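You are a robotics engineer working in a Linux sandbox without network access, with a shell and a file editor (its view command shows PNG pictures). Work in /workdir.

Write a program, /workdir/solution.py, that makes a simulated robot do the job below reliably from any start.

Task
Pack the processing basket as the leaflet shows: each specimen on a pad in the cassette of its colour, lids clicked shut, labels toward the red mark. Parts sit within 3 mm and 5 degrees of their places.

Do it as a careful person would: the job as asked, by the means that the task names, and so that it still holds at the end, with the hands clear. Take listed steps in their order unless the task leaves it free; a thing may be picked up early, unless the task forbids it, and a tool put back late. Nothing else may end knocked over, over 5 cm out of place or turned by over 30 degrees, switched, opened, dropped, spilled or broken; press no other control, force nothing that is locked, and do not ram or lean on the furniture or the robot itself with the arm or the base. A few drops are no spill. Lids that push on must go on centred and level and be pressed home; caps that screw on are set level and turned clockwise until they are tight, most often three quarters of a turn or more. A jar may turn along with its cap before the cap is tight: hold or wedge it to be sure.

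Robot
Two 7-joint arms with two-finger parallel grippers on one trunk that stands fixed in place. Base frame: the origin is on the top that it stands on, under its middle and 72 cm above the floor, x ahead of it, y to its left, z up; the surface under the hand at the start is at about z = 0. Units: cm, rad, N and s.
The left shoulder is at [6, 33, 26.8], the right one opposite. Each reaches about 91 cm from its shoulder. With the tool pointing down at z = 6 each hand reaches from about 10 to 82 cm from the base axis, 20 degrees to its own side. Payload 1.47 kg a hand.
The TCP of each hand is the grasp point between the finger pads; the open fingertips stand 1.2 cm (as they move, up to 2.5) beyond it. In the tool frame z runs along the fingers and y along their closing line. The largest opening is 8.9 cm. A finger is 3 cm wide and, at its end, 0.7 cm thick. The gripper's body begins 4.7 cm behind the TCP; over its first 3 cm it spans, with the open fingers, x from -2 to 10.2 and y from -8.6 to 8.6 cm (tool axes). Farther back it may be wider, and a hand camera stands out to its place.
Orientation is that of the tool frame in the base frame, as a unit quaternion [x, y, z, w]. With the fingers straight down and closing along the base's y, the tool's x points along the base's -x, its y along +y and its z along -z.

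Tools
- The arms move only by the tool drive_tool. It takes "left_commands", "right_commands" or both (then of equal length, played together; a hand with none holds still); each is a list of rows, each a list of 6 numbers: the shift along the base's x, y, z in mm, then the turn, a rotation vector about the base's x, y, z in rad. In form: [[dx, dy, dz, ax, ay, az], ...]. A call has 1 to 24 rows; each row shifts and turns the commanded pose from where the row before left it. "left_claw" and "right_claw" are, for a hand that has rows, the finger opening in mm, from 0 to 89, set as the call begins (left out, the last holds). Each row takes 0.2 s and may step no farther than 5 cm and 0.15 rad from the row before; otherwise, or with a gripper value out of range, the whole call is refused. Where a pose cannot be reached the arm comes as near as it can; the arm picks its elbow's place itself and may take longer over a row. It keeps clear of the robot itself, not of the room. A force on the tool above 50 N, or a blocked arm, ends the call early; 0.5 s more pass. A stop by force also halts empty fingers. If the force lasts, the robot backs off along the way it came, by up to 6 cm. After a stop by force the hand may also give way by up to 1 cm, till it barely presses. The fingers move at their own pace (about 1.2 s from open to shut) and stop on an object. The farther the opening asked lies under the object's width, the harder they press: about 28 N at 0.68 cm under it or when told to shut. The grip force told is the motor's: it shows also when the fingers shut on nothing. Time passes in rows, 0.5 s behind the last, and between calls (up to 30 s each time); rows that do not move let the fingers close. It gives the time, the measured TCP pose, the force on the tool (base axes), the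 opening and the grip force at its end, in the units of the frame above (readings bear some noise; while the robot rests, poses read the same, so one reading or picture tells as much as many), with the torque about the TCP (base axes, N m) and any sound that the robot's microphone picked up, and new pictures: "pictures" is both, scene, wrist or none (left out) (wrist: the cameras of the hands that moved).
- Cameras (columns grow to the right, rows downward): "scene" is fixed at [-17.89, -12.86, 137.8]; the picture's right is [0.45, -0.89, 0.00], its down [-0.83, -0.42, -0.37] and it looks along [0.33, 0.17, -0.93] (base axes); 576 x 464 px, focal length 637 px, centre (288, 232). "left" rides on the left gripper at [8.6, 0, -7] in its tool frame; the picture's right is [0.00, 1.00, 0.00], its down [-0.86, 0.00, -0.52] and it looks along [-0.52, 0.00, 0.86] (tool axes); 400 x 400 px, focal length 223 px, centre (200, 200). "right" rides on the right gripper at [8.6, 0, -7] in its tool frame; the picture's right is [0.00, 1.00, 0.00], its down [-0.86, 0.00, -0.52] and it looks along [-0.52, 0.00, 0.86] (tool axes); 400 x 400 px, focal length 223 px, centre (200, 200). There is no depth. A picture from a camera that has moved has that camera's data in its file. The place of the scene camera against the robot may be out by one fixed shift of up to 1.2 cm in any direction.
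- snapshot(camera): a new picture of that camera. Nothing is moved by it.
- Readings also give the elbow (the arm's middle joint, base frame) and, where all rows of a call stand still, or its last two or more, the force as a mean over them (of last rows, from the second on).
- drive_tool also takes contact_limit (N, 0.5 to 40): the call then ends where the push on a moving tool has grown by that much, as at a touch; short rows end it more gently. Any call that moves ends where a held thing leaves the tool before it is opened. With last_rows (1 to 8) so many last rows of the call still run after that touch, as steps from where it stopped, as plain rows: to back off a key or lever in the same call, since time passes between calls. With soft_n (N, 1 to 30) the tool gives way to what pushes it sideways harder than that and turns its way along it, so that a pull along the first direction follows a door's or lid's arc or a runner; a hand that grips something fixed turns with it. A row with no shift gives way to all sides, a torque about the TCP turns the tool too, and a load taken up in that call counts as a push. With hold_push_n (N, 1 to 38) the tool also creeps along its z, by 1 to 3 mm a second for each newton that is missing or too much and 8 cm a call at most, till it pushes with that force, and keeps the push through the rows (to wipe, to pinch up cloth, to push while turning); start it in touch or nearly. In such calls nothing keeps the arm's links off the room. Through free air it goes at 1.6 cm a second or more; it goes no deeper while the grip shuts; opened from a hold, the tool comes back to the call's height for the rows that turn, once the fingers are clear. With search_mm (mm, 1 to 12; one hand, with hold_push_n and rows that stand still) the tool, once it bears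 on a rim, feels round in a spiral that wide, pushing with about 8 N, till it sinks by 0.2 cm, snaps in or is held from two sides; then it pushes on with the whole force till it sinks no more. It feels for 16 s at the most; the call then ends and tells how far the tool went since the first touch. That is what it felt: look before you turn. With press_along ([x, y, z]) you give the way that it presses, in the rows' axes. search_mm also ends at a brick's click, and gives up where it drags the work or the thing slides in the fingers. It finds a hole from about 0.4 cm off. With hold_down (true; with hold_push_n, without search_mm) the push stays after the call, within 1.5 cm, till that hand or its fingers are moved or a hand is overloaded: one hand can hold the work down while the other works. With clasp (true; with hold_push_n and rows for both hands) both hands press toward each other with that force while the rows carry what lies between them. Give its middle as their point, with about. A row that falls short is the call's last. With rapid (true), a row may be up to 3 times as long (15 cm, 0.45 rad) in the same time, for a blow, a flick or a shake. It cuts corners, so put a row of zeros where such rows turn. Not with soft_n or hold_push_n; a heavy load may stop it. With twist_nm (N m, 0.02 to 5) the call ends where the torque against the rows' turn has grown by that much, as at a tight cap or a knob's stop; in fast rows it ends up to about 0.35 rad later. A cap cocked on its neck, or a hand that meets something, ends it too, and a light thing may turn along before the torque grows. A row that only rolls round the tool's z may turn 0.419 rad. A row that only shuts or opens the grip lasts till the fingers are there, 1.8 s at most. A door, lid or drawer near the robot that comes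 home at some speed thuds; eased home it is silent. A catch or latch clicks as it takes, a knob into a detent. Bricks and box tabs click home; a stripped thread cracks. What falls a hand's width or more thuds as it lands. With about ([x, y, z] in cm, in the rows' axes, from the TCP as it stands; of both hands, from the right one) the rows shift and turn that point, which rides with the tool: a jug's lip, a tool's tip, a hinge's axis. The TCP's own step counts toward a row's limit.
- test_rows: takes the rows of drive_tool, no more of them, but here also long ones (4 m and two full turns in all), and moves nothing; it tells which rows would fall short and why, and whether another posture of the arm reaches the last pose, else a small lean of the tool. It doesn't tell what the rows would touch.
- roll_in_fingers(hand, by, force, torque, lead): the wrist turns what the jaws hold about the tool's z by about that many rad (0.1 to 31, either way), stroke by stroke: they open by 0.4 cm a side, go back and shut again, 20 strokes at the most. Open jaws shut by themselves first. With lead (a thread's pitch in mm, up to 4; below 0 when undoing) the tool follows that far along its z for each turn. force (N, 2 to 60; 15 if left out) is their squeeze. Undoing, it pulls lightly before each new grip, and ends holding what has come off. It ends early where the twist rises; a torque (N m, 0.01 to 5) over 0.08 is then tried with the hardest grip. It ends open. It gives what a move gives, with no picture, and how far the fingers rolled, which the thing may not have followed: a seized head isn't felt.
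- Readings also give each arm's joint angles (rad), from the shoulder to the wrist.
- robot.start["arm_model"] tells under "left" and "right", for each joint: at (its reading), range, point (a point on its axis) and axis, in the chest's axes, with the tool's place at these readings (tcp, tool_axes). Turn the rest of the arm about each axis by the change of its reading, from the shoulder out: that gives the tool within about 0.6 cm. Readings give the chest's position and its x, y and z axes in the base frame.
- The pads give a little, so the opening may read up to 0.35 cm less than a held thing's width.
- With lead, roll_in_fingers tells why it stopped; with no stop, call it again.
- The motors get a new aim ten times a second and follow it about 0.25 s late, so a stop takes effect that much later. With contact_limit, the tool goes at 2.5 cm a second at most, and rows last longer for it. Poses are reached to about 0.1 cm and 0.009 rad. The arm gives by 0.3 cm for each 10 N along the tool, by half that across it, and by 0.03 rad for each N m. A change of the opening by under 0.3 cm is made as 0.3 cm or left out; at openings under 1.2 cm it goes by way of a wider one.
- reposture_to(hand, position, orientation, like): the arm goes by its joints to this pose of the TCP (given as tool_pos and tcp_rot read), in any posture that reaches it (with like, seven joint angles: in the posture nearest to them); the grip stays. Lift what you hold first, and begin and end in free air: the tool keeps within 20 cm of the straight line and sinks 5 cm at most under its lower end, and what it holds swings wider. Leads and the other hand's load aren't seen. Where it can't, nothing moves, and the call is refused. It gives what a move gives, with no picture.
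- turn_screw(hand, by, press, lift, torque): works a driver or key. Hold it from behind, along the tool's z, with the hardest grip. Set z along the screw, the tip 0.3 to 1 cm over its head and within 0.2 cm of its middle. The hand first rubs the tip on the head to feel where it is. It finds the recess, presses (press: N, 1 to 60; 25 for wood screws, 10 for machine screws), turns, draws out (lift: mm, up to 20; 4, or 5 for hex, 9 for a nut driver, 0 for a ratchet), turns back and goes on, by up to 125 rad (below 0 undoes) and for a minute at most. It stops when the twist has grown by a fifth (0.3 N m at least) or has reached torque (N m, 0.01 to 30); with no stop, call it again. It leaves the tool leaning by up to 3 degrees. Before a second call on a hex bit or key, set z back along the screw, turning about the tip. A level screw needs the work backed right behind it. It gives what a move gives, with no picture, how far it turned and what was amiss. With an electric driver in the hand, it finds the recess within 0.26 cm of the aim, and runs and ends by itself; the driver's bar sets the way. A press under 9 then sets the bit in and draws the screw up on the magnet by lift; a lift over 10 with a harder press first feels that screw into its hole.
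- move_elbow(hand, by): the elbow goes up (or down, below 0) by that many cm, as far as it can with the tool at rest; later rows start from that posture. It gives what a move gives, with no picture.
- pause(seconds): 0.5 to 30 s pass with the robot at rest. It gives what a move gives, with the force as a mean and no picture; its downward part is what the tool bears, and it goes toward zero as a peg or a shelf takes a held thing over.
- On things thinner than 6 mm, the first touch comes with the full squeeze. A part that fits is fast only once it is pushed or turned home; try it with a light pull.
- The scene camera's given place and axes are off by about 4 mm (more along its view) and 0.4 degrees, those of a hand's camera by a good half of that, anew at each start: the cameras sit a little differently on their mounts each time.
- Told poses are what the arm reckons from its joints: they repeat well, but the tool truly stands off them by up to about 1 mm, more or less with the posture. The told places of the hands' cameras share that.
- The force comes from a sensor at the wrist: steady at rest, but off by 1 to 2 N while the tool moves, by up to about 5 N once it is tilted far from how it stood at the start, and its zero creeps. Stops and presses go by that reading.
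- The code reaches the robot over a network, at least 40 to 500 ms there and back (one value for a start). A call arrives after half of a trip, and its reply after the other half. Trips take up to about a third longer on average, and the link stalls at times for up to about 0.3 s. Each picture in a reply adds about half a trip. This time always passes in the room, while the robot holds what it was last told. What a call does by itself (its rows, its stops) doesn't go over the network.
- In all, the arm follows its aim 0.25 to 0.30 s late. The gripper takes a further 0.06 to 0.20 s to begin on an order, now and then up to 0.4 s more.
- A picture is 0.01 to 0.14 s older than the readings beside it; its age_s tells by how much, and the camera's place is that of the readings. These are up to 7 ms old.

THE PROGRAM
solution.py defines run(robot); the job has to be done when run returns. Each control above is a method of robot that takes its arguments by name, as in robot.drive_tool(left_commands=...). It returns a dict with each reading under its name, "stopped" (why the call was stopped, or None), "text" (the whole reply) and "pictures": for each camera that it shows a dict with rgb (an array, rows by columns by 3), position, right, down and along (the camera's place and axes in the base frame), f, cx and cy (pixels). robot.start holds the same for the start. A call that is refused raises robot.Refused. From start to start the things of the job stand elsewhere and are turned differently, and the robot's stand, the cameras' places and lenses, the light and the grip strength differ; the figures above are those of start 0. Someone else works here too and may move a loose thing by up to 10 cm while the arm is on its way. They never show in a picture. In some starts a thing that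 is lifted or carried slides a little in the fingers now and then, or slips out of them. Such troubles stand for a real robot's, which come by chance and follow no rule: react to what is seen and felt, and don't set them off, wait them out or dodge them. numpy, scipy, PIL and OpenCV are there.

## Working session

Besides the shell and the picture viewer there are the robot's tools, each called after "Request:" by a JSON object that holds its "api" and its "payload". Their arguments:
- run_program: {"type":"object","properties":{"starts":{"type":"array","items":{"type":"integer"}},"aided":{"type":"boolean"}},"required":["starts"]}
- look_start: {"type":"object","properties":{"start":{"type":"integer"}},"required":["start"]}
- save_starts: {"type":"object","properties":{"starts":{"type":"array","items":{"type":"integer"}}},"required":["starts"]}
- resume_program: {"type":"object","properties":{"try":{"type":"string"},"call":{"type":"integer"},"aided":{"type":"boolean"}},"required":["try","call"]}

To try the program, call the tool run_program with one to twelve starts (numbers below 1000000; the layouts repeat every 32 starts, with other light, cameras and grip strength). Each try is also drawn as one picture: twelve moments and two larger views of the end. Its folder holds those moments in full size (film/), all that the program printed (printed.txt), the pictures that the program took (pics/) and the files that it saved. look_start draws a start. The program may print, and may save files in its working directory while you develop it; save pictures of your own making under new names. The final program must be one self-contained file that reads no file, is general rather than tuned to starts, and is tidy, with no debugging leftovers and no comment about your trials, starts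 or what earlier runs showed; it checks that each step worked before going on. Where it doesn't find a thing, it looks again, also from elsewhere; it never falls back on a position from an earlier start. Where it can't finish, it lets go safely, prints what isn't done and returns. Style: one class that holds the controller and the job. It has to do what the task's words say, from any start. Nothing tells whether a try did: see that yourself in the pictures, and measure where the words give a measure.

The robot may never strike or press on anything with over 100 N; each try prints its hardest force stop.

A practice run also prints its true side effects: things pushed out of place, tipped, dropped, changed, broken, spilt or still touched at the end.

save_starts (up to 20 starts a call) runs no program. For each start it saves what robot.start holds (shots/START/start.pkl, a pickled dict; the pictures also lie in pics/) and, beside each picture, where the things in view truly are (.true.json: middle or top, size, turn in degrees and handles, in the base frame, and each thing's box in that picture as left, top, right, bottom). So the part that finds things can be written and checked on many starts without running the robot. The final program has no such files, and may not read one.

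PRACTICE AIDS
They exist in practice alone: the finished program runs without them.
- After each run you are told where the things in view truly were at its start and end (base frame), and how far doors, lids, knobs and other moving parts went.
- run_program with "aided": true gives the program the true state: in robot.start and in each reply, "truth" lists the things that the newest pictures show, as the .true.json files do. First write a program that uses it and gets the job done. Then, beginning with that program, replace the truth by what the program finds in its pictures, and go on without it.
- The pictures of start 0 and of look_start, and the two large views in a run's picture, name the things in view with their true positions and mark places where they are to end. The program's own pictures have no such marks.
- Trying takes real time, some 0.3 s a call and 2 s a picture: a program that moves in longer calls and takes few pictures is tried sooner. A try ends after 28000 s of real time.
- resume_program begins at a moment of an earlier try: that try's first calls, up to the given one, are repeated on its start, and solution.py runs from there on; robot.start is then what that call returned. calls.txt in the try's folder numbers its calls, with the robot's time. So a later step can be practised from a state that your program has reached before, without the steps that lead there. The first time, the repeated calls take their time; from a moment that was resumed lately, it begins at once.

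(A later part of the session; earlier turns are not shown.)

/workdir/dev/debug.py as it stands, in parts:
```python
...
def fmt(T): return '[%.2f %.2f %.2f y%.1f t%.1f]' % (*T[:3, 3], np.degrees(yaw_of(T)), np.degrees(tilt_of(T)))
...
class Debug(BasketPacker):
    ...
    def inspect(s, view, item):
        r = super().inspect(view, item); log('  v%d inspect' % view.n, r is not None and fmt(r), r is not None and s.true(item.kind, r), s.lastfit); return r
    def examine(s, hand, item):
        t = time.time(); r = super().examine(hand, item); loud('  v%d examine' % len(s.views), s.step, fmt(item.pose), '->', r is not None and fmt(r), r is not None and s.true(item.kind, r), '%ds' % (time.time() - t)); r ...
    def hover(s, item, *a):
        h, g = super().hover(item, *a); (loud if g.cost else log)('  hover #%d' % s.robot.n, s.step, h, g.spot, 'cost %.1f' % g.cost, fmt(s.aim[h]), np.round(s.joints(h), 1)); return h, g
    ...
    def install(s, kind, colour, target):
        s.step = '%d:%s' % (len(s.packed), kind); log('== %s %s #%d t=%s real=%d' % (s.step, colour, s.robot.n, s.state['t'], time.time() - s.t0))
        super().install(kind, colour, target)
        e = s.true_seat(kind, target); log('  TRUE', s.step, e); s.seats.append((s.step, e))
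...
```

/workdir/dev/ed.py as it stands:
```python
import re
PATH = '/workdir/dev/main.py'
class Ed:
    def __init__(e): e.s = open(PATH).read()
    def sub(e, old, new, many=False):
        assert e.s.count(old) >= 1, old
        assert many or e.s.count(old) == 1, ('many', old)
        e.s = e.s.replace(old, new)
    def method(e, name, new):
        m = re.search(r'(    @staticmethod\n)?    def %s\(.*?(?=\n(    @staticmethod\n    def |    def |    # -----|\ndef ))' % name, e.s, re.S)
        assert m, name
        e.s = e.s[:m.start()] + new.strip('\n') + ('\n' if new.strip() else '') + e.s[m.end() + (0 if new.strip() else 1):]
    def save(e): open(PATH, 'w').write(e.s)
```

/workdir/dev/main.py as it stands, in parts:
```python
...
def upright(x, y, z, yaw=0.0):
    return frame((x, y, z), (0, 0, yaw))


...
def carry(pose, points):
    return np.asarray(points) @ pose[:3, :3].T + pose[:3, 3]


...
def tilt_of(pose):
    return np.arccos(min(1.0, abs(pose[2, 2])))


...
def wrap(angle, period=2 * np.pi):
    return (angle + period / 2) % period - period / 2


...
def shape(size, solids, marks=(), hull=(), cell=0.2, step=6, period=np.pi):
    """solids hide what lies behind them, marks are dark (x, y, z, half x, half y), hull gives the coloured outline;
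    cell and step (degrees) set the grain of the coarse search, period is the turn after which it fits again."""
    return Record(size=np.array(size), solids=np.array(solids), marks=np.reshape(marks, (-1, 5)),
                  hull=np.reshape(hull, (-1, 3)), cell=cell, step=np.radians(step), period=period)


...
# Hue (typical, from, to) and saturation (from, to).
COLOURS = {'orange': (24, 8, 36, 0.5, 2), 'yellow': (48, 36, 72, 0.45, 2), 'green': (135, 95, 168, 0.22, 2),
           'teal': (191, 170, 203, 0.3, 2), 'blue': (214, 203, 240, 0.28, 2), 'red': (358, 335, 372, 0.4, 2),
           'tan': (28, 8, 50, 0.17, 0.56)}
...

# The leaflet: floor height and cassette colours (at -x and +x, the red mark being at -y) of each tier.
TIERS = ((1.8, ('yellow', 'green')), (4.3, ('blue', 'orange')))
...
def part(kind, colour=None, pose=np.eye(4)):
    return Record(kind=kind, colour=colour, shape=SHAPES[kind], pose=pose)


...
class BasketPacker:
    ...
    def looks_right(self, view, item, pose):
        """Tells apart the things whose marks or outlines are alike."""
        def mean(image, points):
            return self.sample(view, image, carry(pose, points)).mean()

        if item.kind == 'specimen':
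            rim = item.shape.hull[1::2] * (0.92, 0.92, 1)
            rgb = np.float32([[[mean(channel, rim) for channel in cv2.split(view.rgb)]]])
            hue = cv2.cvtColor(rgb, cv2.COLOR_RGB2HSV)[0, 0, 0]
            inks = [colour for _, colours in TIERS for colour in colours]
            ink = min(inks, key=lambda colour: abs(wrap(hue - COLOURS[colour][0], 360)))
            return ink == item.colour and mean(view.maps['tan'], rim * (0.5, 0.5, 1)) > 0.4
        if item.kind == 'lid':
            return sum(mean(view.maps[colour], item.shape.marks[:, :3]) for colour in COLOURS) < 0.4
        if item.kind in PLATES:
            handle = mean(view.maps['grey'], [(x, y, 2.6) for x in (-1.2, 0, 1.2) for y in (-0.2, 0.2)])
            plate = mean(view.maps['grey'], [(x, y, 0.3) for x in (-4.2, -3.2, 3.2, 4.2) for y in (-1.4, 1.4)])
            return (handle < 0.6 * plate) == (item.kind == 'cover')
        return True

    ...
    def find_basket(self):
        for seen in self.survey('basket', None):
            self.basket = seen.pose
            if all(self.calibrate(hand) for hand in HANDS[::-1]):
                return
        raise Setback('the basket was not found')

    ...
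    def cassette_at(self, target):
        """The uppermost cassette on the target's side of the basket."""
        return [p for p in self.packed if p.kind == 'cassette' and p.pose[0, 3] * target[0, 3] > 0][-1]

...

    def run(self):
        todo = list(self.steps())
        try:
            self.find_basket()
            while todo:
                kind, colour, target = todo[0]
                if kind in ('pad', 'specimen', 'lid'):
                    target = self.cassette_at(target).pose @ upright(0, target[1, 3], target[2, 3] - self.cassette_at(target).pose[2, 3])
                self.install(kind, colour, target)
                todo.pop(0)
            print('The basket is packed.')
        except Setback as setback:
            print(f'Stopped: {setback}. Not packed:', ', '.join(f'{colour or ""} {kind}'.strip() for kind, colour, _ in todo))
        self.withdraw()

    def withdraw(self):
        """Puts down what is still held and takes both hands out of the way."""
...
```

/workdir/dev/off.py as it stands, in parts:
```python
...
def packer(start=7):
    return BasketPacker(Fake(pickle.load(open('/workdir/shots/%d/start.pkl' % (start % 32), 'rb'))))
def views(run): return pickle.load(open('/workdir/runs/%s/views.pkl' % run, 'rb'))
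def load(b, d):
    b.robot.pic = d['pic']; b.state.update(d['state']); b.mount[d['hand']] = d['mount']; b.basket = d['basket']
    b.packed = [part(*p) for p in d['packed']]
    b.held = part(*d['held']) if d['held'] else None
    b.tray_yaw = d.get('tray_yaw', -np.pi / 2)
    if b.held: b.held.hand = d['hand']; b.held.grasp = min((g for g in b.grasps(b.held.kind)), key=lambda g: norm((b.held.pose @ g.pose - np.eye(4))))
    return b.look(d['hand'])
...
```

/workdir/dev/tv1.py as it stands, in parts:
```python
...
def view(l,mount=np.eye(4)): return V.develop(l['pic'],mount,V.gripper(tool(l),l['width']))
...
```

```bash
cd /workdir/dev; python3 - <<'EOF'
from ed import *
e = Ed(); sub, method = e.sub, e.method
sub("'green': (135, 95, 168, 0.22, 2)", "'green': (135, 75, 168, 0.22, 2)")
sub('''            rim = item.shape.hull[1::2] * (0.92, 0.92, 1)
            rgb = np.float32([[[mean(channel, rim) for channel in cv2.split(view.rgb)]]])
            hue = cv2.cvtColor(rgb, cv2.COLOR_RGB2HSV)[0, 0, 0]
            inks = [colour for _, colours in TIERS for colour in colours]
            ink = min(inks, key=lambda colour: abs(wrap(hue - COLOURS[colour][0], 360)))
            return ink == item.colour and mean(view.maps['tan'], rim * (0.5, 0.5, 1)) > 0.4
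''', '''            rim, (low, high) = item.shape.hull[1::2], COLOURS[item.colour][1:3]
            ink = np.float32([[[mean(channel, rim) for channel in cv2.split(view.rgb)]]])
            return low < cv2.cvtColor(ink, cv2.COLOR_RGB2HSV)[0, 0, 0] < high \\
                and mean(view.maps['tan'], rim * (0.5, 0.5, 1)) > 0.4
''')
sub(e.s[e.s.index("# The leaflet: floor height"):e.s.index("HANDS = ")], '''# The leaflet's steps: kind, colour, and x and z of the place in the basket, whose red mark lies at -y.
# For what goes into or onto a cassette, z counts from that cassette's underside.
LEAFLET = [step
           for floor, colours, plate in ((1.8, ('yellow', 'green'), ('tier', None, 0, 4.0)),
                                         (4.3, ('blue', 'orange'), ('cover', None, 0, 6.6)))
           for step in [(kind, {'pad': 'teal', 'lid': None}.get(kind, colour), x, z)
                        for kind, z in (('cassette', floor), ('pad', 0.27), ('specimen', 0.67), ('lid', 1.4))
                        for colour, x in zip(colours, (-4.1, 4.1))] + [plate]]
CAVITY_Y = 0.65

''')
method('steps', '')
method('run', '''
    def run(self):
        try:
            self.find_basket()
            for kind, colour, x, z in LEAFLET:
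                target = upright(x, 0, z)
                if kind in ('pad', 'specimen', 'lid'):
                    target = self.cassette_at(target).pose @ upright(0, CAVITY_Y, z)
                self.install(kind, colour, target)
            print('The basket is packed.')
        except Setback as setback:
            left = [f'{colour} {kind}' if colour else kind for kind, colour, *_ in LEAFLET[len(self.packed) - 1:]]
            print(f'Stopped, as {setback}. Not packed:', ', '.join(left))
        self.withdraw()
''')
e.save()
EOF
sed -i 's/SEAT_X/4.1/' debug.py
cat > t5.py <<'EOF'
from off import *
V = views('012_start4'); b = packer(4)
for pair in ((21, 22), (24, 26)):
    vs = [load(b, V[i]) for i in pair]; it = iter(vs)
    b.travel = lambda *a: True; look = b.look; b.look = lambda h: next(it)
    t = time.time(); r = b.examine('right', part('cassette', 'green', upright(18.4, 9.3, 0.4))); b.look = look
    print(r is not None and (fmt(r), carry(r, (0, 0, 0.85))), time.time() - t)
    if r is not None:
        for v in vs: q = b.inspect(v, part('cassette', 'green', r)); print(q is not None and fmt(q))
b = packer(4); b.basket = V[20]['basket']
for kind, pose in (('cassette', upright(24, 19, 0.4, -1.6)), ('pad', upright(17, -33, 1.1, -1.78)), ('pad', upright(15, -33, 1.1, -1.78)), ('cassette', upright(18, 33, 0.4, -1.43)), ('cassette', upright(89, 17, 0.4, -2.9)), ('tier', upright(77, 4, 0.4, -2.9)), ('cassette', r)):
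    if pose is None: continue
    b.travel = lambda *a: True; b.make_way = lambda h: None
    t = time.time()
    try: h, g = b.hover(part(kind, None, pose), upright(4.1, 0, 1.8), []); print(kind, h, g.spot, g.cost, fmt(pose @ g.pose), '%.1fs' % (time.time() - t))
    except Setback as x: print(kind, x)
EOF
python3 t5.py
```

```text
('[21.24 10.14 2.23 y-159.9 t34.5]', array([21.61, 10.45,  2.93])) 2.0428714752197266
[21.24 10.13 2.19 y-159.8 t34.2]
[21.24 10.14 2.24 y-159.9 t34.5]
('[21.17 10.14 2.28 y-168.2 t59.9]', array([21.88, 10.29,  2.71])) 6.615378141403198
[21.16 10.11 2.24 y-168.2 t59.9]
False
cassette left (0, 0) 0.0 [24.00 19.00 3.33 y-1.7 t0.0] 0.0s
pad right (0, -1) 4.6 [18.16 -33.25 3.74 y168.0 t11.5] 0.2s
pad right (0, 0) 4.8 [15.08 -33.02 4.03 y-12.0 t34.4] 0.0s
cassette left (0, 0) 3.6 [17.47 32.92 3.48 y-171.9 t11.5] 0.4s
cassette left (1, 1) 7.3 [87.72 16.68 2.80 y-166.2 t34.4] 7.2s
tier left (0, 0) 4.05 [77.89 4.22 3.36 y13.8 t20.1] 3.8s
cassette left (1, 0) 6.9 [23.12 10.56 3.64 y-168.2 t14.1] 0.2s
```

```bash
cd /workdir/dev; python3 - <<'EOF'
from ed import *
e = Ed(); sub, method = e.sub, e.method
method('strain', '''
    def strain(self, hand, pose):
        """How awkward a pose is for this hand; its camera is best on the robot's side, but clear of it."""
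        own, other = (self.arms[side]['point'][0][:2] for side in (hand, self.other(hand)))
        back, camera = carry(pose, [(0, y, -8.5) for y in (0, -3, 3)])[:, :2], carry(pose, (10, 0, -6))[:2]
        lowest = carry(pose, [(x, y, -4.7) for x, y in ((10, -3), (10, 3), (-3, -7), (-3, 7))])[:, 2].min()
        room = min(norm(camera - post) for post in ((0, 0), own))
        if min(norm(back - own, axis=1).min() - 12.9, norm(back[0] - other) - 18, room - 9, lowest - 2.5) < 0 \\
                or pose[2, 2] > -0.6:
            return np.inf
        crowding = max(0, 17 - room) + max(0, 28 - norm(back[0] - other)) + max(0, norm(back[0] - own) - 45) / 3
        plans = self.plans(hand, [pose])
        return (plans[0][0] if plans else np.inf) + crowding / 2 + norm(camera) / 50 + 6 * tilt_of(pose) ** 2
''')
e.save()
EOF
python3 t5.py | tail -7; cd ..; cat dev/main.py dev/debug.py > solution.py
```

```text
cassette left (0, 0) 0.0 [24.00 19.00 3.33 y-1.7 t0.0] 0.0s
pad right (0, -1) 4.6 [18.16 -33.25 3.74 y168.0 t11.5] 0.1s
pad no hand reaches the pad
cassette left (0, 0) 3.6 [17.47 32.92 3.48 y-171.9 t11.5] 0.3s
cassette left (1, 1) 7.3 [87.72 16.68 2.80 y-166.2 t34.4] 7.7s
tier left (0, 0) 4.05 [77.89 4.22 3.36 y13.8 t20.1] 4.1s
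cassette left (1, 0) 6.9 [23.12 10.56 3.64 y-168.2 t14.1] 0.2s
```

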